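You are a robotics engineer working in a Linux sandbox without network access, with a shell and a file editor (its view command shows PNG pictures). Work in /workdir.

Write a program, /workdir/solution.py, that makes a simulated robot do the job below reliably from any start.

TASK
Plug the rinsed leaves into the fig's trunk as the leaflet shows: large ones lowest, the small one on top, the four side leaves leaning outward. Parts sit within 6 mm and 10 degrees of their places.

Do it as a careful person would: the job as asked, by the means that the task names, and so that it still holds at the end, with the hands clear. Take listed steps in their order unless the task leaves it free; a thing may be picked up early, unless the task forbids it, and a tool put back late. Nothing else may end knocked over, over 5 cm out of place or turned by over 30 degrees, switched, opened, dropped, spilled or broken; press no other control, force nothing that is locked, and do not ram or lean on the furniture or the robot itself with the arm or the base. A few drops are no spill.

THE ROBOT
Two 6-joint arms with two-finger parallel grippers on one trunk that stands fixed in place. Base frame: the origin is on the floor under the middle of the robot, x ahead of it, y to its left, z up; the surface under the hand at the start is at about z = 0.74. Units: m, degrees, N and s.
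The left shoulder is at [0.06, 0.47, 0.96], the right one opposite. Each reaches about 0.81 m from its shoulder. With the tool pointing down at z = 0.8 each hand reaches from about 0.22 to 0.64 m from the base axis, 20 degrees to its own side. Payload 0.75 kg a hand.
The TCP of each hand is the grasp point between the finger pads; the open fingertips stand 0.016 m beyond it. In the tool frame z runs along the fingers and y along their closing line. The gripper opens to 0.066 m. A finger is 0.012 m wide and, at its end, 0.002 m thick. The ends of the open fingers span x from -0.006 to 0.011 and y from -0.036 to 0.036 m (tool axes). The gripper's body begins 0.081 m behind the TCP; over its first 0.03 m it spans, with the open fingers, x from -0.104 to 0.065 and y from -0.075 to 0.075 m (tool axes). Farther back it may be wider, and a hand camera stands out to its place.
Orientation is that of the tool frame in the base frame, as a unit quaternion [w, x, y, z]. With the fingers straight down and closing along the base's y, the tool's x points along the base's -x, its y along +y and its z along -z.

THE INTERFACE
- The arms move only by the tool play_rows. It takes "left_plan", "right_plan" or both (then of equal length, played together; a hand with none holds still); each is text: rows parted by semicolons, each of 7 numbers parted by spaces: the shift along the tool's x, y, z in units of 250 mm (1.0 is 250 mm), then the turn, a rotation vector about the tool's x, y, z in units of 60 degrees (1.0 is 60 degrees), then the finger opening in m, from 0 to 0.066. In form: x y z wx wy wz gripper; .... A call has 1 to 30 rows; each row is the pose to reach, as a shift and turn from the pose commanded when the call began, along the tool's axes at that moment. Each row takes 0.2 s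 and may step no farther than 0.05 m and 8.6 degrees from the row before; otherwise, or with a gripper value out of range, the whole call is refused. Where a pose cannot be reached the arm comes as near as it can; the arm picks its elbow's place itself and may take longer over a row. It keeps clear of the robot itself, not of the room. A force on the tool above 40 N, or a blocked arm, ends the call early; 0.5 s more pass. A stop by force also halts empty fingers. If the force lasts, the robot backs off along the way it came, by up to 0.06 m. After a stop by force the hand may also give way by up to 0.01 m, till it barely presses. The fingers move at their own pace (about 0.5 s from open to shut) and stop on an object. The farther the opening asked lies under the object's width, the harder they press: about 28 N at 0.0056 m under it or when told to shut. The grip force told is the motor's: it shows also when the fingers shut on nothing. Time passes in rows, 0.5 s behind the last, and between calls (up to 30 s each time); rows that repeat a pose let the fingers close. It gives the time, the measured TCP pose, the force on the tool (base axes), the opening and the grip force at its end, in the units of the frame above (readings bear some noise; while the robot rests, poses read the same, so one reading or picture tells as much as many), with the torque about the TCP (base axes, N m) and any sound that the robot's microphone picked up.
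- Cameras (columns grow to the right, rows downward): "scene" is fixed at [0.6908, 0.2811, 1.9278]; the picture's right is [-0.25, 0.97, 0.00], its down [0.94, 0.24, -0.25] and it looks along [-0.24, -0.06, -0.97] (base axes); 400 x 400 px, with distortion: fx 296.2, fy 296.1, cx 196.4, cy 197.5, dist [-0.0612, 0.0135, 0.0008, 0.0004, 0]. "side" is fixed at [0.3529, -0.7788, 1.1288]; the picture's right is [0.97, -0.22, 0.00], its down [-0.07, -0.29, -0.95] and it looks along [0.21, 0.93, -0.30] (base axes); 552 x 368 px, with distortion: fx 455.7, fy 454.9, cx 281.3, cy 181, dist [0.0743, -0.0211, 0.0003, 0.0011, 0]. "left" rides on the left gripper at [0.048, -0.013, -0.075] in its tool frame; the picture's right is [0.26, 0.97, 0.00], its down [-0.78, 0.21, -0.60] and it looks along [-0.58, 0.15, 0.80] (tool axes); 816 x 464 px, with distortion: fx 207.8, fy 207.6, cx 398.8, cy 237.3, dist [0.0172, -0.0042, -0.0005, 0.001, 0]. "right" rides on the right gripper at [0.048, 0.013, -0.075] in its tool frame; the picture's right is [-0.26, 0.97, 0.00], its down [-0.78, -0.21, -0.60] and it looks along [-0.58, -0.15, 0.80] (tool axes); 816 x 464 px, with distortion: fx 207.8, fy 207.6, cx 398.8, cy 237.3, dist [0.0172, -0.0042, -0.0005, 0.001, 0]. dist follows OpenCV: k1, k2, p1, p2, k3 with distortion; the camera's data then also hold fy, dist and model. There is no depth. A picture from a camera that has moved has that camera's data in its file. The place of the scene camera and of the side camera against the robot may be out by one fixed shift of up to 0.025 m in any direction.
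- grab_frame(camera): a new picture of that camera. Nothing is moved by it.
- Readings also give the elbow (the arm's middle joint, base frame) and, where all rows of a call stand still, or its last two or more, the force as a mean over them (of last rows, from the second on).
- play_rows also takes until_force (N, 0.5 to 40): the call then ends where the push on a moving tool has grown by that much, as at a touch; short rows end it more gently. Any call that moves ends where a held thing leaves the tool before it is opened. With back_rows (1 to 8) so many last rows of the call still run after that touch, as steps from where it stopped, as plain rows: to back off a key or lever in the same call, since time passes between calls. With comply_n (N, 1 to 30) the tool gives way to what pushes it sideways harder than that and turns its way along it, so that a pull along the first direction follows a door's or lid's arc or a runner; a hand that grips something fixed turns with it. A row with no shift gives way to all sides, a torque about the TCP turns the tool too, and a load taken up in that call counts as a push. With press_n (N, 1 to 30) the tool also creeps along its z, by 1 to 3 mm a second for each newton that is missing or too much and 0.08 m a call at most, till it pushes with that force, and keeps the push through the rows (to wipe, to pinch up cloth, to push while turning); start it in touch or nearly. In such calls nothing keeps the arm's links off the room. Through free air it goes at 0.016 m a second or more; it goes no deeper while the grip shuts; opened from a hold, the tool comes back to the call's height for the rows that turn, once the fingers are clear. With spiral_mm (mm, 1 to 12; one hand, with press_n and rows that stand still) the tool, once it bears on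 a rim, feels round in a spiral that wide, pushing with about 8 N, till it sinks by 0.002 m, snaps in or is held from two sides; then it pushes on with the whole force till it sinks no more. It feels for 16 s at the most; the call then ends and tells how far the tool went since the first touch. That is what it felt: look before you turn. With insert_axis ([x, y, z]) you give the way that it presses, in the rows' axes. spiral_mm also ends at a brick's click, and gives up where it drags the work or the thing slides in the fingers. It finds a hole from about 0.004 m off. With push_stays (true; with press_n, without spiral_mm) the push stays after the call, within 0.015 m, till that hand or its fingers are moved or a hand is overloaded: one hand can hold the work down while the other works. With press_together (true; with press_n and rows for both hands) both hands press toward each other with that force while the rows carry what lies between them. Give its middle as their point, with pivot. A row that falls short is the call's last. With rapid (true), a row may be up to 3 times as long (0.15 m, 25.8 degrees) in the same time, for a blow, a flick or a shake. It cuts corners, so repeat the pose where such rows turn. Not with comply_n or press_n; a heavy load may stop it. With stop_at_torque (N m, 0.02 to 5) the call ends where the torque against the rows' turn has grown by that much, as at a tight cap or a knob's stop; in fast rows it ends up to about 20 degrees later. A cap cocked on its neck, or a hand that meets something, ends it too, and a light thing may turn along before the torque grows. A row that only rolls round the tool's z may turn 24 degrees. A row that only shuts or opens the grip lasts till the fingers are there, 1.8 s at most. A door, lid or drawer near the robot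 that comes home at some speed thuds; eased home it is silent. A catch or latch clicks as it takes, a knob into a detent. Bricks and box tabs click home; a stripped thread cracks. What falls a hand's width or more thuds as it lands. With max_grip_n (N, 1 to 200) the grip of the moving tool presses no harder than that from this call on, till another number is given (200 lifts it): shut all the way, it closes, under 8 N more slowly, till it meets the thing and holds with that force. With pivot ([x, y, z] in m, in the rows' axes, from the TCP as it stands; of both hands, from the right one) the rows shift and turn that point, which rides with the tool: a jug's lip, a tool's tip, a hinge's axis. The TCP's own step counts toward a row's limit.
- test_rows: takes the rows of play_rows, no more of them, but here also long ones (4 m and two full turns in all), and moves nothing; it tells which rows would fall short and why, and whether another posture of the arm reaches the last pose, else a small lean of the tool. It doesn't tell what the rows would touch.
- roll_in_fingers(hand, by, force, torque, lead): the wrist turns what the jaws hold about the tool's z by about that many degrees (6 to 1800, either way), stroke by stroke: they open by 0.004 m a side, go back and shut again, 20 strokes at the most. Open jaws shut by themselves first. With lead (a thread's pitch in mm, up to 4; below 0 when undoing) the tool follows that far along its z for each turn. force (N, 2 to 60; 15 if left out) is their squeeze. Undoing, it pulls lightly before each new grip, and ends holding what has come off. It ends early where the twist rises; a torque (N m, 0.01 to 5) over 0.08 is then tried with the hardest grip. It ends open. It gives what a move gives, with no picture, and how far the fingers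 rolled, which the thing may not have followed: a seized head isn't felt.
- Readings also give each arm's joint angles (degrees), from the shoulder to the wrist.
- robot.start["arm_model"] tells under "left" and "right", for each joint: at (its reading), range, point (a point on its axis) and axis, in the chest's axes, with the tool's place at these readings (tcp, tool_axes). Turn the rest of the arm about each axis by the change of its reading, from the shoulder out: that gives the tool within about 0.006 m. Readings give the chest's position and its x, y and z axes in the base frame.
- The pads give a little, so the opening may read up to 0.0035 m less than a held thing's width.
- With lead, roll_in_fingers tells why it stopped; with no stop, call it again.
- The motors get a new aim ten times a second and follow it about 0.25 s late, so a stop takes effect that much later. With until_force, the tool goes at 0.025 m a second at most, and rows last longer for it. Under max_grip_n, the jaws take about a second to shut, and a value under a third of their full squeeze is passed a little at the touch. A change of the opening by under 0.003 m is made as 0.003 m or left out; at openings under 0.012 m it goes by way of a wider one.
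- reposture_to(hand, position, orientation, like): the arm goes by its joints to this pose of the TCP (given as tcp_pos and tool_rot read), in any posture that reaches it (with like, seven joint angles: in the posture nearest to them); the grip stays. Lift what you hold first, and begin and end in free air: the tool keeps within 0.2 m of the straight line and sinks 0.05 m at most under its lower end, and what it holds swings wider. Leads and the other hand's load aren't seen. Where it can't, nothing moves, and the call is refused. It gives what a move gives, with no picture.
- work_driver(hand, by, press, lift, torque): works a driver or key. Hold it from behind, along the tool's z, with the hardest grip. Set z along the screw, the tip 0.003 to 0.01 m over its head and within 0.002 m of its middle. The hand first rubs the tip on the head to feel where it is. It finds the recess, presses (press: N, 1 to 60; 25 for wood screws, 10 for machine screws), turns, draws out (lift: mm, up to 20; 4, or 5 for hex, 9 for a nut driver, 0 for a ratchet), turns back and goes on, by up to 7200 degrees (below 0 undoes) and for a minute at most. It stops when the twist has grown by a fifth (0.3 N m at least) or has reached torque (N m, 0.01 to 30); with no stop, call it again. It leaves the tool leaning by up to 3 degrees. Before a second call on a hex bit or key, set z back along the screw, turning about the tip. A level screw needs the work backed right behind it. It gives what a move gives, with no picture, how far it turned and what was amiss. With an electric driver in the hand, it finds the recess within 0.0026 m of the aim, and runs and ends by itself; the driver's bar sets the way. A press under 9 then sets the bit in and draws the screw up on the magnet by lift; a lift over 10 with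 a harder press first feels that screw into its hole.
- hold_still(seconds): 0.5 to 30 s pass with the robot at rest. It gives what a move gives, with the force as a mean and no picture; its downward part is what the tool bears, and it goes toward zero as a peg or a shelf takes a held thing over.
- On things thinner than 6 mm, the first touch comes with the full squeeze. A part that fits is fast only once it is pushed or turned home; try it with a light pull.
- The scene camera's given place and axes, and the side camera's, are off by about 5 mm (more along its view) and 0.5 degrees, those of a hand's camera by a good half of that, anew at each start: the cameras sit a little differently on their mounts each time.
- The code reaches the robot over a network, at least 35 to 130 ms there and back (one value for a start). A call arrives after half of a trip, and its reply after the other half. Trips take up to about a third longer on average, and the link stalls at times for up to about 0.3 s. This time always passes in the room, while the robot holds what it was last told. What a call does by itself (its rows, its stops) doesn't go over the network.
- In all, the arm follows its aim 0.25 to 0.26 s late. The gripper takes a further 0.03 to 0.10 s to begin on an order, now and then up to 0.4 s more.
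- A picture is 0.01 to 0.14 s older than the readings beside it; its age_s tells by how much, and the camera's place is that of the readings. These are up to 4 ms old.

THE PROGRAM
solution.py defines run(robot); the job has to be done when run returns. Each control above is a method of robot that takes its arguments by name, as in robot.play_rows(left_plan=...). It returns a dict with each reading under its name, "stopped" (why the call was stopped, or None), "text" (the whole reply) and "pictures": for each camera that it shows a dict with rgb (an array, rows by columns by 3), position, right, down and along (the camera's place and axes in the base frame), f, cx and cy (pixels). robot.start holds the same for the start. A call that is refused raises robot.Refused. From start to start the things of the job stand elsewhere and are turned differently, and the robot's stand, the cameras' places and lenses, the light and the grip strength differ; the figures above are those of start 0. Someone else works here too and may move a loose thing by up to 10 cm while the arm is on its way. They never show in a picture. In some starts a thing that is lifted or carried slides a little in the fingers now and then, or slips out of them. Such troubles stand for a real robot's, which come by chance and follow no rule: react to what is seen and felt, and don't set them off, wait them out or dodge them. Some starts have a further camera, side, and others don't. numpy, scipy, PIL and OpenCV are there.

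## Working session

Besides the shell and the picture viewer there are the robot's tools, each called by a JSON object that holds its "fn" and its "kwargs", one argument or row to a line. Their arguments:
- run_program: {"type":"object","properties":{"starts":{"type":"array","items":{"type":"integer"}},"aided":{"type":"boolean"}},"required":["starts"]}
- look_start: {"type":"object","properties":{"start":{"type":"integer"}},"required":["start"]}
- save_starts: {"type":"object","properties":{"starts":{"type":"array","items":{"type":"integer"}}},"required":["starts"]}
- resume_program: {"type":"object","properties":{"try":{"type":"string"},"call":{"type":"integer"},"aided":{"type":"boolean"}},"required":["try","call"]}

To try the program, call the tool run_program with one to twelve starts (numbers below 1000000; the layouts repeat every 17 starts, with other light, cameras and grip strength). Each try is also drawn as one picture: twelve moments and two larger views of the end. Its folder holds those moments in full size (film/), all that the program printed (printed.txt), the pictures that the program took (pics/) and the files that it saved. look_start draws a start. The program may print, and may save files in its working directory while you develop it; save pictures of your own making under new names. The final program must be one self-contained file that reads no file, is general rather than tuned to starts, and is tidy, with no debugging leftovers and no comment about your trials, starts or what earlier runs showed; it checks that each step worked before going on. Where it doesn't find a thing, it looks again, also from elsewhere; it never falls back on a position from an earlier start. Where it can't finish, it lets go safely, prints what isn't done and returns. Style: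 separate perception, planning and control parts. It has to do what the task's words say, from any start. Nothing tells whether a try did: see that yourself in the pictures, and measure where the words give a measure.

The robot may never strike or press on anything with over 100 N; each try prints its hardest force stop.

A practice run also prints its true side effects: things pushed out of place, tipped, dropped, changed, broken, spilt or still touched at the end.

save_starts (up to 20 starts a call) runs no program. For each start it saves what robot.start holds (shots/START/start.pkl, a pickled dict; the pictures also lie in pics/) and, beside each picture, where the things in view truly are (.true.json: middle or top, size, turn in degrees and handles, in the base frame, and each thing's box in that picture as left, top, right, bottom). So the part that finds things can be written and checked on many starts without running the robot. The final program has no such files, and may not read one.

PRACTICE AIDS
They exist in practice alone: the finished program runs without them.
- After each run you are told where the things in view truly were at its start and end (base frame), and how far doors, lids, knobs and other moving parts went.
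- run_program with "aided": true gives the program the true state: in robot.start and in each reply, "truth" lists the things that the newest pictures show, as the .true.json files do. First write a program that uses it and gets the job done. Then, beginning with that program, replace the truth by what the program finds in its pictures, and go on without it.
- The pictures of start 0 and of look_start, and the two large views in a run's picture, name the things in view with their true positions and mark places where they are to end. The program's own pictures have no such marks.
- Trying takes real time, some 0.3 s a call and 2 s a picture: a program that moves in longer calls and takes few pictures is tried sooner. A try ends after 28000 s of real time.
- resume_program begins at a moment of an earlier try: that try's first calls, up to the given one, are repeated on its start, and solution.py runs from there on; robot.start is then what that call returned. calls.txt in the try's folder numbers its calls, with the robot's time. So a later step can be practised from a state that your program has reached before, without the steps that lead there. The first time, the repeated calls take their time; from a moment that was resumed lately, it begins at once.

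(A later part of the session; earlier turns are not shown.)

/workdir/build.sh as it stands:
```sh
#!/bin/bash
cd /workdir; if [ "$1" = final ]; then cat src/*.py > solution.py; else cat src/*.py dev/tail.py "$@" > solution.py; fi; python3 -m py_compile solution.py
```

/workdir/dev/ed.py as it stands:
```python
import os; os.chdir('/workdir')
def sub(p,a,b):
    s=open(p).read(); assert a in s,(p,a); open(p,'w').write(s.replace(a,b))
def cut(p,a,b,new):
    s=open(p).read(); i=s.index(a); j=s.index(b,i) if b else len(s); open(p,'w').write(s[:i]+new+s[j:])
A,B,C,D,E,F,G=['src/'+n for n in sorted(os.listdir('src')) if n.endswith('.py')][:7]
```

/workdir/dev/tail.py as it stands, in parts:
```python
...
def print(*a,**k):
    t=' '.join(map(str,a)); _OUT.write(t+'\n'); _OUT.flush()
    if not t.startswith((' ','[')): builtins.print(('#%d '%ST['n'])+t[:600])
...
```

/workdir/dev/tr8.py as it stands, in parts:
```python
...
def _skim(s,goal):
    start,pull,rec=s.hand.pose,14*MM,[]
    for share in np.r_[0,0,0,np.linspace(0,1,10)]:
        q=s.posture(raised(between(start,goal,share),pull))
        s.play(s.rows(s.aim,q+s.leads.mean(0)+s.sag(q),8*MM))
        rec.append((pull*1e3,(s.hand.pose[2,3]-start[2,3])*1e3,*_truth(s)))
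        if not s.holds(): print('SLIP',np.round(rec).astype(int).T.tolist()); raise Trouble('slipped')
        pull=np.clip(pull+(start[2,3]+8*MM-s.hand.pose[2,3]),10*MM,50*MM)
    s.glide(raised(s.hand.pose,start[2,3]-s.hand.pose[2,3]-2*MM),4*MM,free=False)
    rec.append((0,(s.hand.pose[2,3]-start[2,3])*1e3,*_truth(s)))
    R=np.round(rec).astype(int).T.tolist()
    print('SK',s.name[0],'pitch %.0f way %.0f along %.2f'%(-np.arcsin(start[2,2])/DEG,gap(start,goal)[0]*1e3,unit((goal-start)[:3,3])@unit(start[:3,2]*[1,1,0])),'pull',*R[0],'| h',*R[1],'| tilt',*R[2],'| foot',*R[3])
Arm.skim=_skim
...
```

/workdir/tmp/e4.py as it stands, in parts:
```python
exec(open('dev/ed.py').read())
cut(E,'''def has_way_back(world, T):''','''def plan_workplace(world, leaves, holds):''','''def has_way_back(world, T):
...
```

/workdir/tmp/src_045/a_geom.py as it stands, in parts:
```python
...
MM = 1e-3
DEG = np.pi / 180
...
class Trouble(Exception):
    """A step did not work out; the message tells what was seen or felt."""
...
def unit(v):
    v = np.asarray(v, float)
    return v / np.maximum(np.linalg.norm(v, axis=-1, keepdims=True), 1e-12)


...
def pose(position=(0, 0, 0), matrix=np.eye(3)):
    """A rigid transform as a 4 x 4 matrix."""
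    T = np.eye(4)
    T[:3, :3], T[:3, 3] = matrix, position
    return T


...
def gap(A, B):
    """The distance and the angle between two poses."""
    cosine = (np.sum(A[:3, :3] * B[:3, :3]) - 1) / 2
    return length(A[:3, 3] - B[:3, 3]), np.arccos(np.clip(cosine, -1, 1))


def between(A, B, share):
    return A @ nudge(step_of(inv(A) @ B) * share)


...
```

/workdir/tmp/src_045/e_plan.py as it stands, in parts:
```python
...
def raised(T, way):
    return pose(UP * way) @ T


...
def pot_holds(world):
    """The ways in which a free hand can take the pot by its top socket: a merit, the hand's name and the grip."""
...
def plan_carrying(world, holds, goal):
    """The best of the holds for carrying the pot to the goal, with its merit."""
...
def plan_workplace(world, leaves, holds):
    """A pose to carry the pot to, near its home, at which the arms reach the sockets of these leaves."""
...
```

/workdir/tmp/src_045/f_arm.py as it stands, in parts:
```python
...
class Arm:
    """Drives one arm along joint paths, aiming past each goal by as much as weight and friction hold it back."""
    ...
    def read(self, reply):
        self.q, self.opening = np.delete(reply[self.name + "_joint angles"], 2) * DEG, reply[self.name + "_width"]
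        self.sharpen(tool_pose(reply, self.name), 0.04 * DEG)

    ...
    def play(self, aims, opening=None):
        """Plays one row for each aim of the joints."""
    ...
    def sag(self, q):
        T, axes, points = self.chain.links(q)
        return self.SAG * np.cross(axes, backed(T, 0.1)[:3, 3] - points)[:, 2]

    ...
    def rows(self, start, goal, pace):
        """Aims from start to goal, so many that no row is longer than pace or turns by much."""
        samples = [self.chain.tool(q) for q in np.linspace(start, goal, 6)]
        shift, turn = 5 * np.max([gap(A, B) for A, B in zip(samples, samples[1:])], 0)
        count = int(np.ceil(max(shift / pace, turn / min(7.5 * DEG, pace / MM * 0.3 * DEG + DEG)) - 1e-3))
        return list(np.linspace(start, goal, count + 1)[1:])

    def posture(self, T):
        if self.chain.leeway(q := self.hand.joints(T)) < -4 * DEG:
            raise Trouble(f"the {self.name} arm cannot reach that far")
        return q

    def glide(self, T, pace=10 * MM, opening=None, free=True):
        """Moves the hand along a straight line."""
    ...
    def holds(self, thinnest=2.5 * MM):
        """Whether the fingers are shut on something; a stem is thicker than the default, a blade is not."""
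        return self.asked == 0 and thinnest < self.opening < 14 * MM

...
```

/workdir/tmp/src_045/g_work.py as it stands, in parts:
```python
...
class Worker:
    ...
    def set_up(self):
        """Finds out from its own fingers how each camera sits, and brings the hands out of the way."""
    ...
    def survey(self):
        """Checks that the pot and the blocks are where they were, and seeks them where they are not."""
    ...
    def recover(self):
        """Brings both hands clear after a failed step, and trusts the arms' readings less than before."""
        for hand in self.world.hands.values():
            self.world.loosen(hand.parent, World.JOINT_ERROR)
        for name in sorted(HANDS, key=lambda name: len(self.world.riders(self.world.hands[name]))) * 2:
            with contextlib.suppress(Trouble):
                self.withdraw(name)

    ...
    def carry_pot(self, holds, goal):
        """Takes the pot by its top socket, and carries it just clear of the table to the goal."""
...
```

{"fn": "run_program", "kwargs": {
  "starts": [139,173,122,154,103,147,142,116],
  "aided": true
}}

```text
start 139: the program ran to its end; ended at 156 s after 149 calls; force stops 0; side effects: none; picture: runs/047_start139/film.png
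truly, at the start (base frame, m): potted fig trunk middle [0.611, -0.035, 0.829], turned -116.0 degrees; medium fig leaf middle [0.594, 0.34, 0.8], turned -31.0 degrees; small fig leaf middle [0.52, 0.262, 0.801], turned -31.0 degrees; large fig leaf middle [0.503, 0.15, 0.795], turned -31.0 degrees; large fig leaf middle [0.571, -0.225, 0.795], turned 24.0 degrees; medium fig leaf middle [0.596, -0.329, 0.8], turned 24.0 degrees
truly, at the end (base frame, m): potted fig trunk middle [0.483, -0.034, 0.829], turned -124.0 degrees; medium fig leaf middle [0.594, 0.34, 0.8], turned -31.0 degrees; small fig leaf middle [0.52, 0.262, 0.801], turned -31.0 degrees; large fig leaf middle [0.503, 0.15, 0.795], turned -31.0 degrees; large fig leaf middle [0.571, -0.225, 0.795], turned 24.0 degrees; medium fig leaf middle [0.596, -0.329, 0.8], turned 24.0 degrees; drying block middle [0.508, 0.27, 0.751], turned -121.0 degrees; drying block middle [0.54, -0.297, 0.751], turned -66.0 degrees
#9 SK l pitch 10 way 126 along -0.98 pull 14 22 29 37 44 50 50 50 50 50 50 50 50 0 | h 0 1 1 1 1 1 2 2 2 2 3 3 3 2 | tilt 0 0 0 0 0 0 0 0 0 0 0 0 0 0 | foot 0 0 0 0 0 0 0 0 0 0 0 0 0 0
#15 SK l pitch 10 way 127 along 0.94 pull 14 22 29 36 43 42 21 19 19 19 19 18 20 0 | h 0 0 1 1 10 28 11 8 7 8 9 7 7 0 | tilt 0 0 1 1 1 1 1 2 2 2 2 2 2 1 | foot 0 0 0 0 8 27 10 6 6 7 8 6 6 0
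#22 SK l pitch 10 way 149 along -0.87 pull 14 22 29 36 44 50 50 50 50 50 50 50 50 0 | h 0 0 1 1 1 2 3 4 4 4 4 4 4 3 | tilt 0 0 0 0 0 1 3 4 4 4 4 4 4 2 | foot 0 0 0 0 0 -1 -2 -2 -2 -2 -2 -2 -2 -1
#24 undone ['large leaf of the long block', 'large leaf of the short block', 'medium leaf of the long block', 'medium leaf of the short block', 'small leaf of the long block'] back False [128.   8.] END calls 149 pics 24 t 156.0 real 240 cpu 32

start 173: the program ran to its end; ended at 155 s after 150 calls; force stops 0; side effects: none; picture: runs/047_start173/film.png
truly, at the start (base frame, m): potted fig trunk middle [0.611, -0.035, 0.829], turned -116.0 degrees; medium fig leaf middle [0.594, 0.34, 0.8], turned -31.0 degrees; small fig leaf middle [0.52, 0.262, 0.801], turned -31.0 degrees; large fig leaf middle [0.503, 0.15, 0.795], turned -31.0 degrees; large fig leaf middle [0.571, -0.225, 0.795], turned 24.0 degrees; medium fig leaf middle [0.596, -0.329, 0.8], turned 24.0 degrees; drying block middle [0.508, 0.27, 0.751], turned -121.0 degrees
truly, at the end (base frame, m): potted fig trunk middle [0.544, -0.012, 0.829], turned -155.0 degrees; medium fig leaf middle [0.594, 0.34, 0.8], turned -31.0 degrees; small fig leaf middle [0.52, 0.262, 0.801], turned -31.0 degrees; large fig leaf middle [0.503, 0.15, 0.795], turned -31.0 degrees; large fig leaf middle [0.571, -0.225, 0.795], turned 24.0 degrees; medium fig leaf middle [0.596, -0.329, 0.8], turned 24.0 degrees; drying block middle [0.508, 0.27, 0.751], turned -121.0 degrees; drying block middle [0.54, -0.297, 0.751], turned -66.0 degrees
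#10 SK l pitch 11 way 126 along -0.98 pull 14 22 30 37 45 50 50 50 50 50 50 50 50 0 | h 0 0 0 1 1 2 3 4 5 5 5 5 5 4 | tilt 0 0 0 0 0 1 2 3 4 4 4 4 4 2 | foot 0 0 0 0 0 0 0 -1 -1 -1 -1 -1 -1 -1
#17 SK l pitch 10 way 118 along 0.93 pull 14 22 29 36 43 43 28 20 19 19 20 20 20 0 | h 0 0 1 1 8 23 16 8 8 8 7 8 7 0 | tilt 0 0 1 0 1 0 1 2 2 2 2 2 2 1 | foot 0 0 0 0 6 22 15 7 6 6 6 7 6 0
#24 SK l pitch 10 way 102 along -0.98 pull 14 22 29 37 44 50 50 50 50 50 50 50 50 0 | h 0 0 1 1 1 2 4 6 7 8 8 8 8 7 | tilt 0 0 0 0 0 2 4 6 9 11 11 11 11 10 | foot 0 0 0 0 0 0 -1 -1 -2 -2 -2 -2 -2 -2
#26 undone ['large leaf of the long block', 'large leaf of the short block', 'medium leaf of the long block', 'medium leaf of the short block', 'small leaf of the long block'] back False [72. 38.] END calls 150 pics 26 t 155.4 real 257 cpu 32

start 122: the program ran to its end; ended at 163 s after 148 calls; force stops 0; side effects: none; picture: runs/047_start122/film.png
truly, at the start (base frame, m): potted fig trunk middle [0.611, -0.035, 0.829], turned -116.0 degrees; medium fig leaf middle [0.594, 0.341, 0.8], turned -31.0 degrees; small fig leaf middle [0.52, 0.262, 0.801], turned -31.0 degrees; large fig leaf middle [0.503, 0.15, 0.795], turned -31.0 degrees; large fig leaf middle [0.571, -0.225, 0.795], turned 24.0 degrees; medium fig leaf middle [0.596, -0.329, 0.8], turned 24.0 degrees; drying block middle [0.54, -0.297, 0.751], turned -66.0 degrees
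truly, at the end (base frame, m): potted fig trunk middle [0.565, -0.02, 0.829], turned -149.0 degrees; medium fig leaf middle [0.594, 0.341, 0.8], turned -31.0 degrees; small fig leaf middle [0.52, 0.262, 0.801], turned -31.0 degrees; large fig leaf middle [0.503, 0.15, 0.795], turned -31.0 degrees; large fig leaf middle [0.571, -0.225, 0.795], turned 24.0 degrees; medium fig leaf middle [0.596, -0.329, 0.8], turned 24.0 degrees; drying block middle [0.508, 0.27, 0.751], turned -121.0 degrees; drying block middle [0.54, -0.297, 0.751], turned -66.0 degrees
#10 SK l pitch 10 way 82 along -0.90 pull 14 22 30 37 45 50 50 50 50 50 50 50 49 0 | h 0 0 0 1 1 2 4 5 5 6 8 9 9 8 | tilt 0 0 0 0 0 0 2 4 4 6 9 11 13 12 | foot 0 0 0 0 0 0 -1 -1 -2 -2 -3 -3 -4 -4
#17 T the left arm was stopped: stopped in row 2 (left hand): the held thing left the tool; the commanded pose is now the measured one
#22 SK l pitch 10 way 65 along -1.00 pull 14 21 29 35 42 48 50 50 50 50 50 50 50 0 | h 1 1 1 1 2 3 5 5 6 7 7 8 7 7 | tilt 0 0 0 0 0 2 4 6 8 10 12 12 12 11 | foot 0 0 0 0 0 0 -1 -1 -2 -2 -2 -2 -2 -2
#23 T the pot is not where it was expected
#23 undone ['large leaf of the long block', 'large leaf of the short block', 'medium leaf of the long block', 'medium leaf of the short block', 'small leaf of the long block'] back False [91. 39.] END calls 148 pics 23 t 163.3 real 255 cpu 30

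start 154: the program ran to its end; ended at 180 s after 150 calls; force stops 0; side effects: none; picture: runs/047_start154/film.png
truly, at the start (base frame, m): potted fig trunk middle [0.585, -0.07, 0.829], turned -76.0 degrees; medium fig leaf middle [0.498, 0.267, 0.8], turned 18.0 degrees; small fig leaf middle [0.508, 0.16, 0.801], turned 18.0 degrees; large fig leaf middle [0.582, 0.073, 0.795], turned 18.0 degrees; large fig leaf middle [0.479, -0.225, 0.795], turned 20.0 degrees; medium fig leaf middle [0.494, -0.331, 0.8], turned 20.0 degrees; drying block middle [0.442, -0.294, 0.751], turned -70.0 degrees; drying block middle [0.494, 0.156, 0.751], turned -72.0 degrees
truly, at the end (base frame, m): potted fig trunk middle [0.481, -0.056, 0.829], turned -44.0 degrees; medium fig leaf middle [0.498, 0.267, 0.8], turned 18.0 degrees; small fig leaf middle [0.508, 0.16, 0.801], turned 18.0 degrees; large fig leaf middle [0.582, 0.073, 0.795], turned 18.0 degrees; large fig leaf middle [0.479, -0.225, 0.795], turned 20.0 degrees; medium fig leaf middle [0.494, -0.331, 0.8], turned 20.0 degrees; drying block middle [0.442, -0.294, 0.751], turned -70.0 degrees; drying block middle [0.494, 0.156, 0.751], turned -72.0 degrees
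#11 SK r pitch 10 way 100 along -0.93 pull 14 22 30 37 45 50 50 50 50 50 50 50 50 0 | h 0 0 0 0 0 2 2 2 1 1 0 0 0 -1 | tilt 0 0 0 0 0 3 4 4 4 4 4 4 4 3 | foot 0 0 0 0 0 -1 -2 -2 -2 -2 -2 -2 -1 -1
#18 T the left arm was stopped: stopped in row 1 (left hand): the held thing left the tool; the commanded pose is now the measured one
#25 SK l pitch 10 way 48 along -0.29 pull 14 22 29 36 44 50 50 50 50 50 50 50 50 0 | h 0 1 1 1 1 1 2 2 2 2 2 2 2 1 | tilt 0 0 0 0 0 0 1 1 1 1 1 1 1 0 | foot 0 0 0 0 0 0 0 -1 -1 -1 -1 0 -1 0
#27 undone ['large leaf of the long block', 'large leaf of the short block', 'medium leaf of the long block', 'medium leaf of the short block', 'small leaf of the long block'] back False [104.  31.] END calls 150 pics 27 t 179.8 real 260 cpu 30

start 103: the program ran to its end; ended at 154 s after 148 calls; force stops 0; side effects: none; picture: runs/047_start103/film.png
truly, at the start (base frame, m): potted fig trunk middle [0.585, -0.07, 0.829], turned -76.0 degrees; medium fig leaf middle [0.498, 0.267, 0.8], turned 18.0 degrees; small fig leaf middle [0.508, 0.16, 0.801], turned 18.0 degrees; large fig leaf middle [0.582, 0.073, 0.795], turned 18.0 degrees; large fig leaf middle [0.479, -0.225, 0.795], turned 20.0 degrees; medium fig leaf middle [0.494, -0.331, 0.8], turned 20.0 degrees; drying block middle [0.494, 0.156, 0.751], turned -72.0 degrees; drying block middle [0.442, -0.294, 0.751], turned -70.0 degrees
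truly, at the end (base frame, m): potted fig trunk middle [0.509, -0.054, 0.829], turned -41.0 degrees; medium fig leaf middle [0.498, 0.267, 0.8], turned 18.0 degrees; small fig leaf middle [0.508, 0.16, 0.801], turned 18.0 degrees; large fig leaf middle [0.582, 0.073, 0.795], turned 18.0 degrees; large fig leaf middle [0.479, -0.225, 0.795], turned 20.0 degrees; medium fig leaf middle [0.494, -0.331, 0.8], turned 20.0 degrees; drying block middle [0.442, -0.294, 0.751], turned -70.0 degrees; drying block middle [0.494, 0.156, 0.751], turned -72.0 degrees
#10 SK l pitch 10 way 111 along -0.59 pull 14 21 29 37 44 50 50 50 50 50 50 50 50 0 | h 1 0 0 1 2 2 3 4 5 5 6 7 8 7 | tilt 0 0 0 0 0 0 0 0 0 0 0 1 1 0 | foot 0 0 0 0 0 0 0 0 0 0 0 0 -1 0
#16 SK r pitch 10 way 100 along 0.12 pull 14 22 29 36 44 50 50 50 47 36 19 19 18 0 | h 0 0 1 1 2 2 4 11 19 24 9 8 7 4 | tilt 0 0 0 0 1 1 1 0 1 2 2 2 2 2 | foot 0 0 0 0 0 0 2 9 16 20 4 3 1 -1
#22 SK r pitch 10 way 82 along -0.82 pull 14 22 29 37 44 50 50 50 50 50 50 50 50 0 | h 0 0 1 1 1 1 2 2 1 1 1 1 1 0 | tilt 0 0 0 0 0 1 2 2 2 2 2 2 1 1 | foot 0 0 0 0 0 -1 -1 -1 -1 -1 -1 -1 -1 0
#24 undone ['large leaf of the long block', 'large leaf of the short block', 'medium leaf of the long block', 'medium leaf of the short block', 'small leaf of the long block'] back False [77. 33.] END calls 148 pics 24 t 153.6 real 235 cpu 29

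start 147: the program ran to its end; ended at 162 s after 155 calls; force stops 0; side effects: none; picture: runs/047_start147/film.png
truly, at the start (base frame, m): potted fig trunk middle [0.583, -0.018, 0.829], turned -104.0 degrees; medium fig leaf middle [0.486, 0.242, 0.8], turned -27.0 degrees; small fig leaf middle [0.418, 0.159, 0.801], turned -27.0 degrees; large fig leaf middle [0.411, 0.045, 0.795], turned -27.0 degrees; large fig leaf middle [0.499, -0.191, 0.795], turned -11.0 degrees; medium fig leaf middle [0.458, -0.29, 0.8], turned -11.0 degrees; drying block middle [0.405, 0.165, 0.751], turned -117.0 degrees; drying block middle [0.432, -0.231, 0.751], turned -101.0 degrees
truly, at the end (base frame, m): potted fig trunk middle [0.54, 0.016, 0.829], turned -156.0 degrees; medium fig leaf middle [0.486, 0.242, 0.8], turned -27.0 degrees; small fig leaf middle [0.418, 0.159, 0.801], turned -27.0 degrees; large fig leaf middle [0.411, 0.045, 0.795], turned -27.0 degrees; large fig leaf middle [0.499, -0.191, 0.795], turned -11.0 degrees; medium fig leaf middle [0.458, -0.29, 0.8], turned -11.0 degrees; drying block middle [0.405, 0.165, 0.751], turned -117.0 degrees; drying block middle [0.432, -0.231, 0.751], turned -101.0 degrees
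#11 SK l pitch 10 way 66 along -0.83 pull 14 22 29 36 44 50 50 50 50 50 50 50 50 0 | h 0 1 1 1 1 0 0 0 1 2 3 4 5 4 | tilt 0 0 0 0 0 0 0 1 1 3 4 5 6 5 | foot 0 0 0 0 0 0 0 0 -1 -1 -2 -2 -3 -2
#18 SK l pitch 10 way 54 along 0.79 pull 14 22 29 36 44 50 50 50 48 32 20 19 19 0 | h 0 1 1 1 1 1 2 10 24 19 9 8 8 1 | tilt 0 0 0 0 1 1 1 1 1 2 2 2 2 1 | foot 0 0 0 0 0 -1 0 9 23 17 7 6 6 0
#25 SK l pitch 11 way 57 along -0.77 pull 14 22 29 37 44 50 50 50 50 50 50 50 50 0 | h 0 0 0 1 1 1 1 2 3 3 3 3 3 2 | tilt 0 0 0 0 0 1 1 1 2 2 3 3 3 2 | foot 0 0 0 0 0 0 0 -1 -1 -1 -1 -2 -1 -1
#27 undone ['large leaf of the long block', 'large leaf of the short block', 'medium leaf of the long block', 'medium leaf of the short block', 'small leaf of the long block'] back False [56. 52.] END calls 155 pics 27 t 162.1 real 241 cpu 33

start 142: the program ran to its end; ended at 161 s after 154 calls; force stops 0; side effects: none; picture: runs/047_start142/film.png
truly, at the start (base frame, m): potted fig trunk middle [0.582, -0.028, 0.829], turned -66.0 degrees; medium fig leaf middle [0.513, 0.351, 0.8], turned 18.0 degrees; small fig leaf middle [0.524, 0.244, 0.801], turned 18.0 degrees; large fig leaf middle [0.598, 0.158, 0.795], turned 18.0 degrees; large fig leaf middle [0.546, -0.189, 0.795], turned -27.0 degrees; medium fig leaf middle [0.479, -0.273, 0.8], turned -27.0 degrees; drying block middle [0.47, -0.209, 0.751], turned -117.0 degrees
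truly, at the end (base frame, m): potted fig trunk middle [0.546, -0.013, 0.829], turned -30.0 degrees; medium fig leaf middle [0.513, 0.351, 0.8], turned 18.0 degrees; small fig leaf middle [0.524, 0.244, 0.801], turned 18.0 degrees; large fig leaf middle [0.598, 0.158, 0.795], turned 18.0 degrees; large fig leaf middle [0.546, -0.189, 0.795], turned -27.0 degrees; medium fig leaf middle [0.479, -0.273, 0.8], turned -27.0 degrees; drying block middle [0.47, -0.209, 0.751], turned -117.0 degrees; drying block middle [0.51, 0.24, 0.751], turned -72.0 degrees
#11 SK l pitch 10 way 90 along -0.36 pull 14 22 29 37 44 50 50 50 50 50 50 50 50 0 | h 0 0 1 1 1 0 0 0 0 0 0 1 1 0 | tilt 0 0 0 0 0 0 0 0 0 1 1 1 1 0 | foot 0 0 0 0 0 0 0 0 0 0 0 0 -1 0
#19 SK l pitch 10 way 78 along 0.82 pull 14 22 29 37 44 50 48 32 21 21 20 19 20 0 | h 0 0 1 1 2 10 24 19 8 9 9 7 9 1 | tilt 0 0 0 0 1 1 1 1 2 2 2 2 2 1 | foot 0 0 0 0 0 9 23 17 6 7 6 5 7 0
#25 SK l pitch 10 way 45 along -0.42 pull 14 22 29 37 45 50 50 50 50 50 50 50 50 0 | h 0 0 0 1 1 1 1 1 1 2 2 2 2 1 | tilt 0 0 0 0 0 0 0 1 1 1 2 2 2 0 | foot 0 0 0 0 0 0 0 0 -1 -1 -1 -1 -1 0
#27 undone ['large leaf of the long block', 'large leaf of the short block', 'medium leaf of the long block', 'medium leaf of the short block', 'small leaf of the long block'] back False [39. 37.] END calls 154 pics 27 t 160.9 real 265 cpu 32

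start 116: the program ran to its end; ended at 149 s after 144 calls; force stops 0; side effects: none; picture: runs/047_start116/film.png
truly, at the start (base frame, m): potted fig trunk middle [0.613, -0.089, 0.829], turned -113.0 degrees; medium fig leaf middle [0.455, 0.26, 0.8], turned 25.0 degrees; small fig leaf middle [0.479, 0.155, 0.801], turned 25.0 degrees; large fig leaf middle [0.563, 0.078, 0.795], turned 25.0 degrees; large fig leaf middle [0.604, -0.287, 0.795], turned -25.0 degrees; medium fig leaf middle [0.541, -0.373, 0.8], turned -25.0 degrees; drying block middle [0.466, 0.149, 0.751], turned -65.0 degrees; drying block middle [0.529, -0.31, 0.751], turned -115.0 degrees
truly, at the end (base frame, m): potted fig trunk middle [0.418, -0.058, 0.829], turned -121.0 degrees; medium fig leaf middle [0.455, 0.26, 0.8], turned 25.0 degrees; small fig leaf middle [0.479, 0.155, 0.801], turned 25.0 degrees; large fig leaf middle [0.563, 0.078, 0.795], turned 25.0 degrees; large fig leaf middle [0.604, -0.287, 0.795], turned -25.0 degrees; medium fig leaf middle [0.541, -0.373, 0.8], turned -25.0 degrees; drying block middle [0.466, 0.149, 0.751], turned -65.0 degrees; drying block middle [0.529, -0.31, 0.751], turned -115.0 degrees
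#10 SK r pitch 10 way 132 along 0.00 pull 14 22 30 37 45 50 50 50 50 50 50 50 50 0 | h 0 0 0 0 1 1 1 1 2 2 2 3 18 1 | tilt 0 0 0 0 0 0 0 0 0 1 1 1 2 1 | foot 0 0 0 0 0 0 0 0 0 0 0 2 16 0
#16 SK r pitch 10 way 135 along 0.78 pull 14 22 29 36 42 48 50 50 50 44 19 18 18 0 | h 0 1 1 2 2 3 3 3 14 33 8 9 7 0 | tilt 0 0 1 1 2 2 3 3 2 0 0 0 0 1 | foot 0 0 -1 -1 -1 -1 -1 -1 10 32 8 8 6 0
#22 SK r pitch 10 way 196 along -0.20 pull 14 22 29 37 44 50 50 50 50 50 50 50 50 0 | h 0 0 1 1 1 1 1 1 1 1 1 1 1 1 | tilt 0 0 0 0 0 0 0 0 0 0 0 0 0 1 | foot 0 0 0 0 0 0 0 0 0 0 0 0 0 0
#24 undone ['large leaf of the long block', 'large leaf of the short block', 'medium leaf of the long block', 'medium leaf of the short block', 'small leaf of the long block'] back False [197.   8.] END calls 144 pics 24 t 148.9 real 239 cpu 31
```

```bash
cd /workdir && python - <<'E'
exec(open('dev/ed.py').read())
p='dev/tr8.py'
sub(p,"start,pull,rec=s.hand.pose,14*MM,[]","start,rec=s.hand.pose,[]; dq=(s.posture(goal)-s.q)/DEG; pull=(50 if dq[1]<0 else 14)*MM")
sub(p,"np.r_[0,0,0,np.linspace(0,1,10)]","np.linspace(0,1,10)")
sub(p,"10*MM,50*MM","10*MM,62*MM")
sub(p,"print('SK',s.name[0],","print('SK',s.name[0],'dq %.0f %.0f'%(dq[1],dq[2]),")
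E
./build.sh dev/tr8.py
```

```text
(no output)
```

{"fn": "run_program", "kwargs": {
  "starts": [139,173,122,154,103,147,156,116],
  "aided": true
}}

```text
start 139: the program ran to its end; ended at 124 s after 82 calls; force stops 1, the hardest at 40 N; side effects: none; picture: runs/048_start139/film.png
truly, at the start (base frame, m): potted fig trunk middle [0.611, -0.035, 0.829], turned -116.0 degrees; medium fig leaf middle [0.594, 0.34, 0.8], turned -31.0 degrees; small fig leaf middle [0.52, 0.262, 0.801], turned -31.0 degrees; large fig leaf middle [0.503, 0.15, 0.795], turned -31.0 degrees; large fig leaf middle [0.571, -0.225, 0.795], turned 24.0 degrees; medium fig leaf middle [0.596, -0.329, 0.8], turned 24.0 degrees
truly, at the end (base frame, m): potted fig trunk middle [0.58, -0.033, 0.829], turned -90.0 degrees; medium fig leaf middle [0.594, 0.34, 0.8], turned -31.0 degrees; small fig leaf middle [0.52, 0.262, 0.801], turned -31.0 degrees; large fig leaf middle [0.503, 0.15, 0.795], turned -31.0 degrees; large fig leaf middle [0.571, -0.225, 0.795], turned 24.0 degrees; medium fig leaf middle [0.596, -0.329, 0.8], turned 24.0 degrees; drying block middle [0.508, 0.27, 0.751], turned -121.0 degrees; drying block middle [0.54, -0.297, 0.751], turned -66.0 degrees
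#9 T the left arm was stopped: stopped in row 2 (left hand): the force on the tool passed its limit at 40 N (the readings are from after the stop); the commanded pose is now the measured one
#16 SLIP [[50, 57, 62, 62, 62, 62, 62, 62, 62], [1, 2, 4, 6, 7, 7, 6, 4, 3], [0, 2, 5, 9, 13, 15, 17, 23, 26], [0, -1, -3, -5, -7, -8, -9, -12, -14]]
#16 T slipped
#16 undone ['large leaf of the long block', 'large leaf of the short block', 'medium leaf of the long block', 'medium leaf of the short block', 'small leaf of the long block'] back False [132.   3.] END calls 82 pics 16 t 124.1 real 166 cpu 29

start 173: the program ran to its end; ended at 129 s after 89 calls; force stops 1, the hardest at 40 N; side effects: none; picture: runs/048_start173/film.png
truly, at the start (base frame, m): potted fig trunk middle [0.611, -0.035, 0.829], turned -116.0 degrees; medium fig leaf middle [0.594, 0.34, 0.8], turned -31.0 degrees; small fig leaf middle [0.52, 0.262, 0.801], turned -31.0 degrees; large fig leaf middle [0.503, 0.15, 0.795], turned -31.0 degrees; large fig leaf middle [0.571, -0.225, 0.795], turned 24.0 degrees; medium fig leaf middle [0.596, -0.329, 0.8], turned 24.0 degrees; drying block middle [0.508, 0.27, 0.751], turned -121.0 degrees
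truly, at the end (base frame, m): potted fig trunk middle [0.568, -0.032, 0.829], turned -156.0 degrees; medium fig leaf middle [0.594, 0.34, 0.8], turned -31.0 degrees; small fig leaf middle [0.52, 0.262, 0.801], turned -31.0 degrees; large fig leaf middle [0.503, 0.15, 0.795], turned -31.0 degrees; large fig leaf middle [0.571, -0.225, 0.795], turned 24.0 degrees; medium fig leaf middle [0.596, -0.329, 0.8], turned 24.0 degrees; drying block middle [0.508, 0.27, 0.751], turned -121.0 degrees; drying block middle [0.54, -0.297, 0.751], turned -66.0 degrees
#10 T the left arm was stopped: stopped in row 2 (left hand): the force on the tool passed its limit at 40 N (the readings are from after the stop); the commanded pose is now the measured one
#17 SK l dq -7 15 pitch 10 way 64 along -0.93 pull 50 57 62 62 62 62 62 62 62 62 0 | h 1 2 3 4 5 6 7 8 8 8 8 | tilt 0 1 2 4 6 8 11 13 16 18 17 | foot 0 0 -1 -1 -2 -3 -3 -4 -5 -5 -5
#18 T the pot is not where it was expected
#18 undone ['large leaf of the long block', 'large leaf of the short block', 'medium leaf of the long block', 'medium leaf of the short block', 'small leaf of the long block'] back False [96. 40.] END calls 89 pics 18 t 129.4 real 160 cpu 30

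start 122: the program ran to its end; ended at 132 s after 100 calls; force stops 0; side effects: none; picture: runs/048_start122/film.png
truly, at the start (base frame, m): potted fig trunk middle [0.611, -0.035, 0.829], turned -116.0 degrees; medium fig leaf middle [0.594, 0.341, 0.8], turned -31.0 degrees; small fig leaf middle [0.52, 0.262, 0.801], turned -31.0 degrees; large fig leaf middle [0.503, 0.15, 0.795], turned -31.0 degrees; large fig leaf middle [0.571, -0.225, 0.795], turned 24.0 degrees; medium fig leaf middle [0.596, -0.329, 0.8], turned 24.0 degrees; drying block middle [0.54, -0.297, 0.751], turned -66.0 degrees
truly, at the end (base frame, m): potted fig trunk middle [0.526, 0.012, 0.829], turned -161.0 degrees; medium fig leaf middle [0.594, 0.341, 0.8], turned -31.0 degrees; small fig leaf middle [0.52, 0.262, 0.801], turned -31.0 degrees; large fig leaf middle [0.503, 0.15, 0.795], turned -31.0 degrees; large fig leaf middle [0.571, -0.225, 0.795], turned 24.0 degrees; medium fig leaf middle [0.596, -0.329, 0.8], turned 24.0 degrees; drying block middle [0.508, 0.27, 0.751], turned -121.0 degrees; drying block middle [0.54, -0.297, 0.751], turned -66.0 degrees
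#10 SK l dq -12 24 pitch 10 way 80 along -0.92 pull 50 57 62 62 62 62 62 62 62 62 0 | h 1 2 4 6 7 8 8 8 7 6 6 | tilt 0 2 4 7 10 12 16 19 22 25 24 | foot 0 0 -1 -2 -3 -4 -4 -5 -5 -5 -6
#11 T the pot is not where it was expected
#17 SK r dq 4 -8 pitch 10 way 104 along -0.32 pull 14 22 29 35 40 42 39 31 19 19 0 | h 0 1 2 3 6 11 16 20 8 10 0 | tilt 0 1 2 1 1 1 1 1 1 1 0 | foot 0 0 -1 1 4 9 14 19 6 8 0
#19 undone ['large leaf of the long block', 'large leaf of the short block', 'medium leaf of the long block', 'medium leaf of the short block', 'small leaf of the long block'] back False [96. 44.] END calls 100 pics 19 t 131.7 real 162 cpu 30

start 154: the program ran to its end; ended at 127 s after 85 calls; force stops 0; side effects: none; picture: runs/048_start154/film.png
truly, at the start (base frame, m): potted fig trunk middle [0.585, -0.07, 0.829], turned -76.0 degrees; medium fig leaf middle [0.498, 0.267, 0.8], turned 18.0 degrees; small fig leaf middle [0.508, 0.16, 0.801], turned 18.0 degrees; large fig leaf middle [0.582, 0.073, 0.795], turned 18.0 degrees; large fig leaf middle [0.479, -0.225, 0.795], turned 20.0 degrees; medium fig leaf middle [0.494, -0.331, 0.8], turned 20.0 degrees; drying block middle [0.442, -0.294, 0.751], turned -70.0 degrees; drying block middle [0.494, 0.156, 0.751], turned -72.0 degrees
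truly, at the end (base frame, m): potted fig trunk middle [0.589, -0.053, 0.829], turned -33.0 degrees; medium fig leaf middle [0.498, 0.267, 0.8], turned 18.0 degrees; small fig leaf middle [0.508, 0.16, 0.801], turned 18.0 degrees; large fig leaf middle [0.582, 0.073, 0.795], turned 18.0 degrees; large fig leaf middle [0.479, -0.225, 0.795], turned 20.0 degrees; medium fig leaf middle [0.494, -0.331, 0.8], turned 20.0 degrees; drying block middle [0.442, -0.294, 0.751], turned -70.0 degrees; drying block middle [0.494, 0.156, 0.751], turned -72.0 degrees
#11 T the right arm was stopped: stopped in row 2 (right hand): the arm was blocked; the commanded pose is now the measured one
#17 SK l dq -11 23 pitch 11 way 52 along -0.99 pull 50 57 62 62 62 62 62 61 58 55 0 | h 1 2 4 6 7 8 9 10 11 11 11 | tilt 0 1 3 4 6 7 9 11 13 14 13 | foot 0 0 -1 -1 -1 -2 -2 -2 -2 -3 -2
#19 undone ['large leaf of the long block', 'large leaf of the short block', 'medium leaf of the long block', 'medium leaf of the short block', 'small leaf of the long block'] back False [17. 43.] END calls 85 pics 19 t 127.2 real 169 cpu 27

start 103: the program ran to its end; ended at 117 s after 83 calls; force stops 1, the hardest at 40 N; side effects: none; picture: runs/048_start103/film.png
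truly, at the start (base frame, m): potted fig trunk middle [0.585, -0.07, 0.829], turned -76.0 degrees; medium fig leaf middle [0.498, 0.267, 0.8], turned 18.0 degrees; small fig leaf middle [0.508, 0.16, 0.801], turned 18.0 degrees; large fig leaf middle [0.582, 0.073, 0.795], turned 18.0 degrees; large fig leaf middle [0.479, -0.225, 0.795], turned 20.0 degrees; medium fig leaf middle [0.494, -0.331, 0.8], turned 20.0 degrees; drying block middle [0.494, 0.156, 0.751], turned -72.0 degrees; drying block middle [0.442, -0.294, 0.751], turned -70.0 degrees
truly, at the end (base frame, m): potted fig trunk middle [0.518, -0.045, 0.829], turned -47.0 degrees; medium fig leaf middle [0.498, 0.267, 0.8], turned 18.0 degrees; small fig leaf middle [0.508, 0.16, 0.801], turned 18.0 degrees; large fig leaf middle [0.582, 0.073, 0.795], turned 18.0 degrees; large fig leaf middle [0.479, -0.225, 0.795], turned 20.0 degrees; medium fig leaf middle [0.494, -0.331, 0.8], turned 20.0 degrees; drying block middle [0.442, -0.294, 0.751], turned -70.0 degrees; drying block middle [0.494, 0.156, 0.751], turned -72.0 degrees
#10 T the left arm was stopped: stopped in row 2 (left hand): the force on the tool passed its limit at 40 N (the readings are from after the stop); the commanded pose is now the measured one
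#16 SK r dq -14 29 pitch 10 way 110 along -0.98 pull 50 58 62 62 62 62 62 62 62 62 0 | h 0 0 3 5 6 7 7 7 6 6 7 | tilt 0 0 4 7 11 13 16 17 18 19 13 | foot 0 0 -2 -2 -4 -4 -5 -5 -6 -6 -4
#17 T the pot is not where it was expected
#17 undone ['large leaf of the long block', 'large leaf of the short block', 'medium leaf of the long block', 'medium leaf of the short block', 'small leaf of the long block'] back False [114.  30.] END calls 83 pics 17 t 116.6 real 152 cpu 26

start 147: the program ran to its end; ended at 136 s after 105 calls; force stops 0; side effects: none; picture: runs/048_start147/film.png
truly, at the start (base frame, m): potted fig trunk middle [0.583, -0.018, 0.829], turned -104.0 degrees; medium fig leaf middle [0.486, 0.242, 0.8], turned -27.0 degrees; small fig leaf middle [0.418, 0.159, 0.801], turned -27.0 degrees; large fig leaf middle [0.411, 0.045, 0.795], turned -27.0 degrees; large fig leaf middle [0.499, -0.191, 0.795], turned -11.0 degrees; medium fig leaf middle [0.458, -0.29, 0.8], turned -11.0 degrees; drying block middle [0.405, 0.165, 0.751], turned -117.0 degrees; drying block middle [0.432, -0.231, 0.751], turned -101.0 degrees
truly, at the end (base frame, m): potted fig trunk middle [0.547, -0.03, 0.829], turned 155.0 degrees; medium fig leaf middle [0.486, 0.242, 0.8], turned -27.0 degrees; small fig leaf middle [0.418, 0.159, 0.801], turned -27.0 degrees; large fig leaf middle [0.411, 0.045, 0.795], turned -27.0 degrees; large fig leaf middle [0.499, -0.191, 0.795], turned -11.0 degrees; medium fig leaf middle [0.458, -0.29, 0.8], turned -11.0 degrees; drying block middle [0.405, 0.165, 0.751], turned -117.0 degrees; drying block middle [0.432, -0.231, 0.751], turned -101.0 degrees
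#10 SK l dq -15 31 pitch 10 way 78 along -0.73 pull 50 57 62 62 62 62 62 62 62 62 0 | h 1 1 3 3 4 4 5 6 6 6 6 | tilt 0 1 3 5 7 8 11 14 17 19 19 | foot 0 0 -1 -2 -3 -3 -4 -5 -6 -6 -6
#11 T the pot is not where it was expected
#18 SK l dq -6 13 pitch 10 way 79 along -0.94 pull 50 57 62 62 62 62 62 62 62 62 0 | h 1 2 4 5 6 7 7 7 6 5 5 | tilt 0 1 4 6 9 12 15 17 20 23 22 | foot 0 -1 -1 -2 -3 -4 -5 -6 -7 -8 -7
#19 T the pot is not where it was expected
#19 undone ['large leaf of the long block', 'large leaf of the short block', 'medium leaf of the long block', 'medium leaf of the short block', 'small leaf of the long block'] back False [87. 55.] END calls 105 pics 19 t 136.4 real 183 cpu 32

start 156: the program ran to its end; ended at 134 s after 103 calls; force stops 0; side effects: none; picture: runs/048_start156/film.png
truly, at the start (base frame, m): potted fig trunk middle [0.611, -0.035, 0.829], turned -116.0 degrees; medium fig leaf middle [0.594, 0.34, 0.8], turned -31.0 degrees; small fig leaf middle [0.52, 0.262, 0.801], turned -31.0 degrees; large fig leaf middle [0.503, 0.15, 0.795], turned -31.0 degrees; large fig leaf middle [0.571, -0.225, 0.795], turned 24.0 degrees; medium fig leaf middle [0.596, -0.329, 0.8], turned 24.0 degrees; drying block middle [0.508, 0.27, 0.751], turned -121.0 degrees; drying block middle [0.54, -0.297, 0.751], turned -66.0 degrees
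truly, at the end (base frame, m): potted fig trunk middle [0.526, 0.021, 0.829], turned -152.0 degrees; medium fig leaf middle [0.594, 0.34, 0.8], turned -31.0 degrees; small fig leaf middle [0.52, 0.262, 0.801], turned -31.0 degrees; large fig leaf middle [0.503, 0.15, 0.795], turned -31.0 degrees; large fig leaf middle [0.571, -0.225, 0.795], turned 24.0 degrees; medium fig leaf middle [0.596, -0.329, 0.8], turned 24.0 degrees; drying block middle [0.508, 0.27, 0.751], turned -121.0 degrees; drying block middle [0.54, -0.297, 0.751], turned -66.0 degrees
#11 SK l dq -24 49 pitch 11 way 159 along -1.00 pull 50 57 62 62 62 62 62 62 62 62 0 | h 1 1 4 5 6 7 8 8 8 7 9 | tilt 0 0 4 5 7 8 11 14 19 24 18 | foot 0 0 -1 -2 -2 -3 -4 -4 -6 -7 -5
#12 T the pot is not where it was expected
#17 SK l dq -4 7 pitch 10 way 45 along -0.57 pull 50 57 62 62 62 62 62 62 62 62 0 | h 1 1 2 2 3 3 4 4 4 5 4 | tilt 0 0 1 1 2 3 3 4 4 4 3 | foot 0 0 0 -1 -1 -1 -2 -2 -2 -2 -1
#19 undone ['large leaf of the long block', 'large leaf of the short block', 'medium leaf of the long block', 'medium leaf of the short block', 'small leaf of the long block'] back False [104.  36.] END calls 103 pics 19 t 133.5 real 177 cpu 31

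start 116: the program ran to its end; ended at 141 s after 118 calls; force stops 0; side effects: none; picture: runs/048_start116/film.png
truly, at the start (base frame, m): potted fig trunk middle [0.613, -0.089, 0.829], turned -113.0 degrees; medium fig leaf middle [0.455, 0.26, 0.8], turned 25.0 degrees; small fig leaf middle [0.479, 0.155, 0.801], turned 25.0 degrees; large fig leaf middle [0.563, 0.078, 0.795], turned 25.0 degrees; large fig leaf middle [0.604, -0.287, 0.795], turned -25.0 degrees; medium fig leaf middle [0.541, -0.373, 0.8], turned -25.0 degrees; drying block middle [0.466, 0.149, 0.751], turned -65.0 degrees; drying block middle [0.529, -0.31, 0.751], turned -115.0 degrees
truly, at the end (base frame, m): potted fig trunk middle [0.569, -0.102, 0.829], turned -117.0 degrees; medium fig leaf middle [0.455, 0.26, 0.8], turned 25.0 degrees; small fig leaf middle [0.479, 0.155, 0.801], turned 25.0 degrees; large fig leaf middle [0.563, 0.078, 0.795], turned 25.0 degrees; large fig leaf middle [0.604, -0.287, 0.795], turned -25.0 degrees; medium fig leaf middle [0.541, -0.373, 0.8], turned -25.0 degrees; drying block middle [0.466, 0.149, 0.751], turned -65.0 degrees; drying block middle [0.529, -0.31, 0.751], turned -115.0 degrees
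#9 SK r dq -9 19 pitch 10 way 133 along -0.00 pull 50 57 62 62 62 62 62 62 62 62 0 | h 1 1 1 2 2 2 2 3 7 19 6 | tilt 0 0 0 0 0 1 1 2 2 2 2 | foot 0 0 0 0 0 0 0 -1 0 11 -1
#17 SK r dq 10 -21 pitch 10 way 135 along 0.79 pull 14 22 29 34 40 44 38 19 18 18 0 | h 0 1 2 3 3 14 27 10 8 8 1 | tilt 0 1 2 3 3 3 1 1 1 0 1 | foot 0 0 0 -1 -1 10 26 8 6 7 -1
#24 T the right arm was stopped: stopped in row 3 (right hand): the arm was blocked; the commanded pose is now the measured one
#24 undone ['large leaf of the long block', 'large leaf of the short block', 'medium leaf of the long block', 'medium leaf of the short block', 'small leaf of the long block'] back False [56.  3.] END calls 118 pics 24 t 141.0 real 181 cpu 30
```

```bash
cd /workdir && cat > dev/tr8.py <<'E'

def _truth(arm):
    rep=arm.robot.grab_frame(camera='scene')
    for t in rep.get('truth') or []:
        if 'trunk' in t['name']: return t['tilt']
    return -1
VAR={'old':lambda p,h:np.clip(p+1.5*(2-h),10,38),'c24':lambda p,h:24,'c8':lambda p,h:8,'ramp':lambda p,h:min(p+4,34)}
def _skim(s,goal):
    start,rec=s.hand.pose,[]; dq=(s.posture(goal)-s.q)/DEG; v=ST['v']; pull={'c24':24,'c8':8}.get(v,14)
    for k,share in enumerate(np.linspace(0,1,10)):
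        q=s.posture(raised(between(start,goal,share),pull*MM))
        s.play(s.rows(s.aim,q+s.leads.mean(0)+s.sag(q),8*MM))
        h=(s.hand.pose[2,3]-start[2,3])*1e3
        if k%3==0: rec.append((pull,h,_truth(s),(np.arcsin(start[2,2])-np.arcsin(s.hand.pose[2,2]))/DEG,ST['rep'][s.name+'_ft_force'][2]))
        if not s.holds(): print('SLIP',np.round(rec).astype(int).T.tolist()); raise Trouble('slipped')
        pull=VAR[v](pull,h)
    s.glide(raised(s.hand.pose,start[2,3]-s.hand.pose[2,3]-2*MM),4*MM,free=False)
    R=np.round(rec).astype(int).T.tolist()
    if dq[1]<0: print('SK',v,s.name[0],'way %.0f along %.2f'%(gap(start,goal)[0]*1e3,unit((goal-start)[:3,3])@unit(start[:3,2]*[1,1,0])),'pull',*R[0],'| h',*R[1],'| tilt',*R[2],'| pitch',*R[3],'| Fz',*R[4],'| grip',ST['rep'][s.name+'_grip_force'])
Arm.skim=_skim
def trial(w):
    w.set_up(); world=w.world; w.survey(); holds=pot_holds(world); goal=plan_workplace(world,world.leaves,holds)[1]; home=world.pot.pose
    for v in VAR:
      for T,u in ((goal,v),(home,'old')):
        try:
            ST['v']=u; holds=pot_holds(world)
            if plan_carrying(world,holds,T)[0]<=0: T=between(world.pot.pose,T,.9)
            if plan_carrying(world,holds,T)[0]>0: w.carry_pot(holds,T)
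        except Trouble as e: print('T',e); w.recover(); w.survey()
E
./build.sh dev/tr8.py
```

```text
(no output)
```

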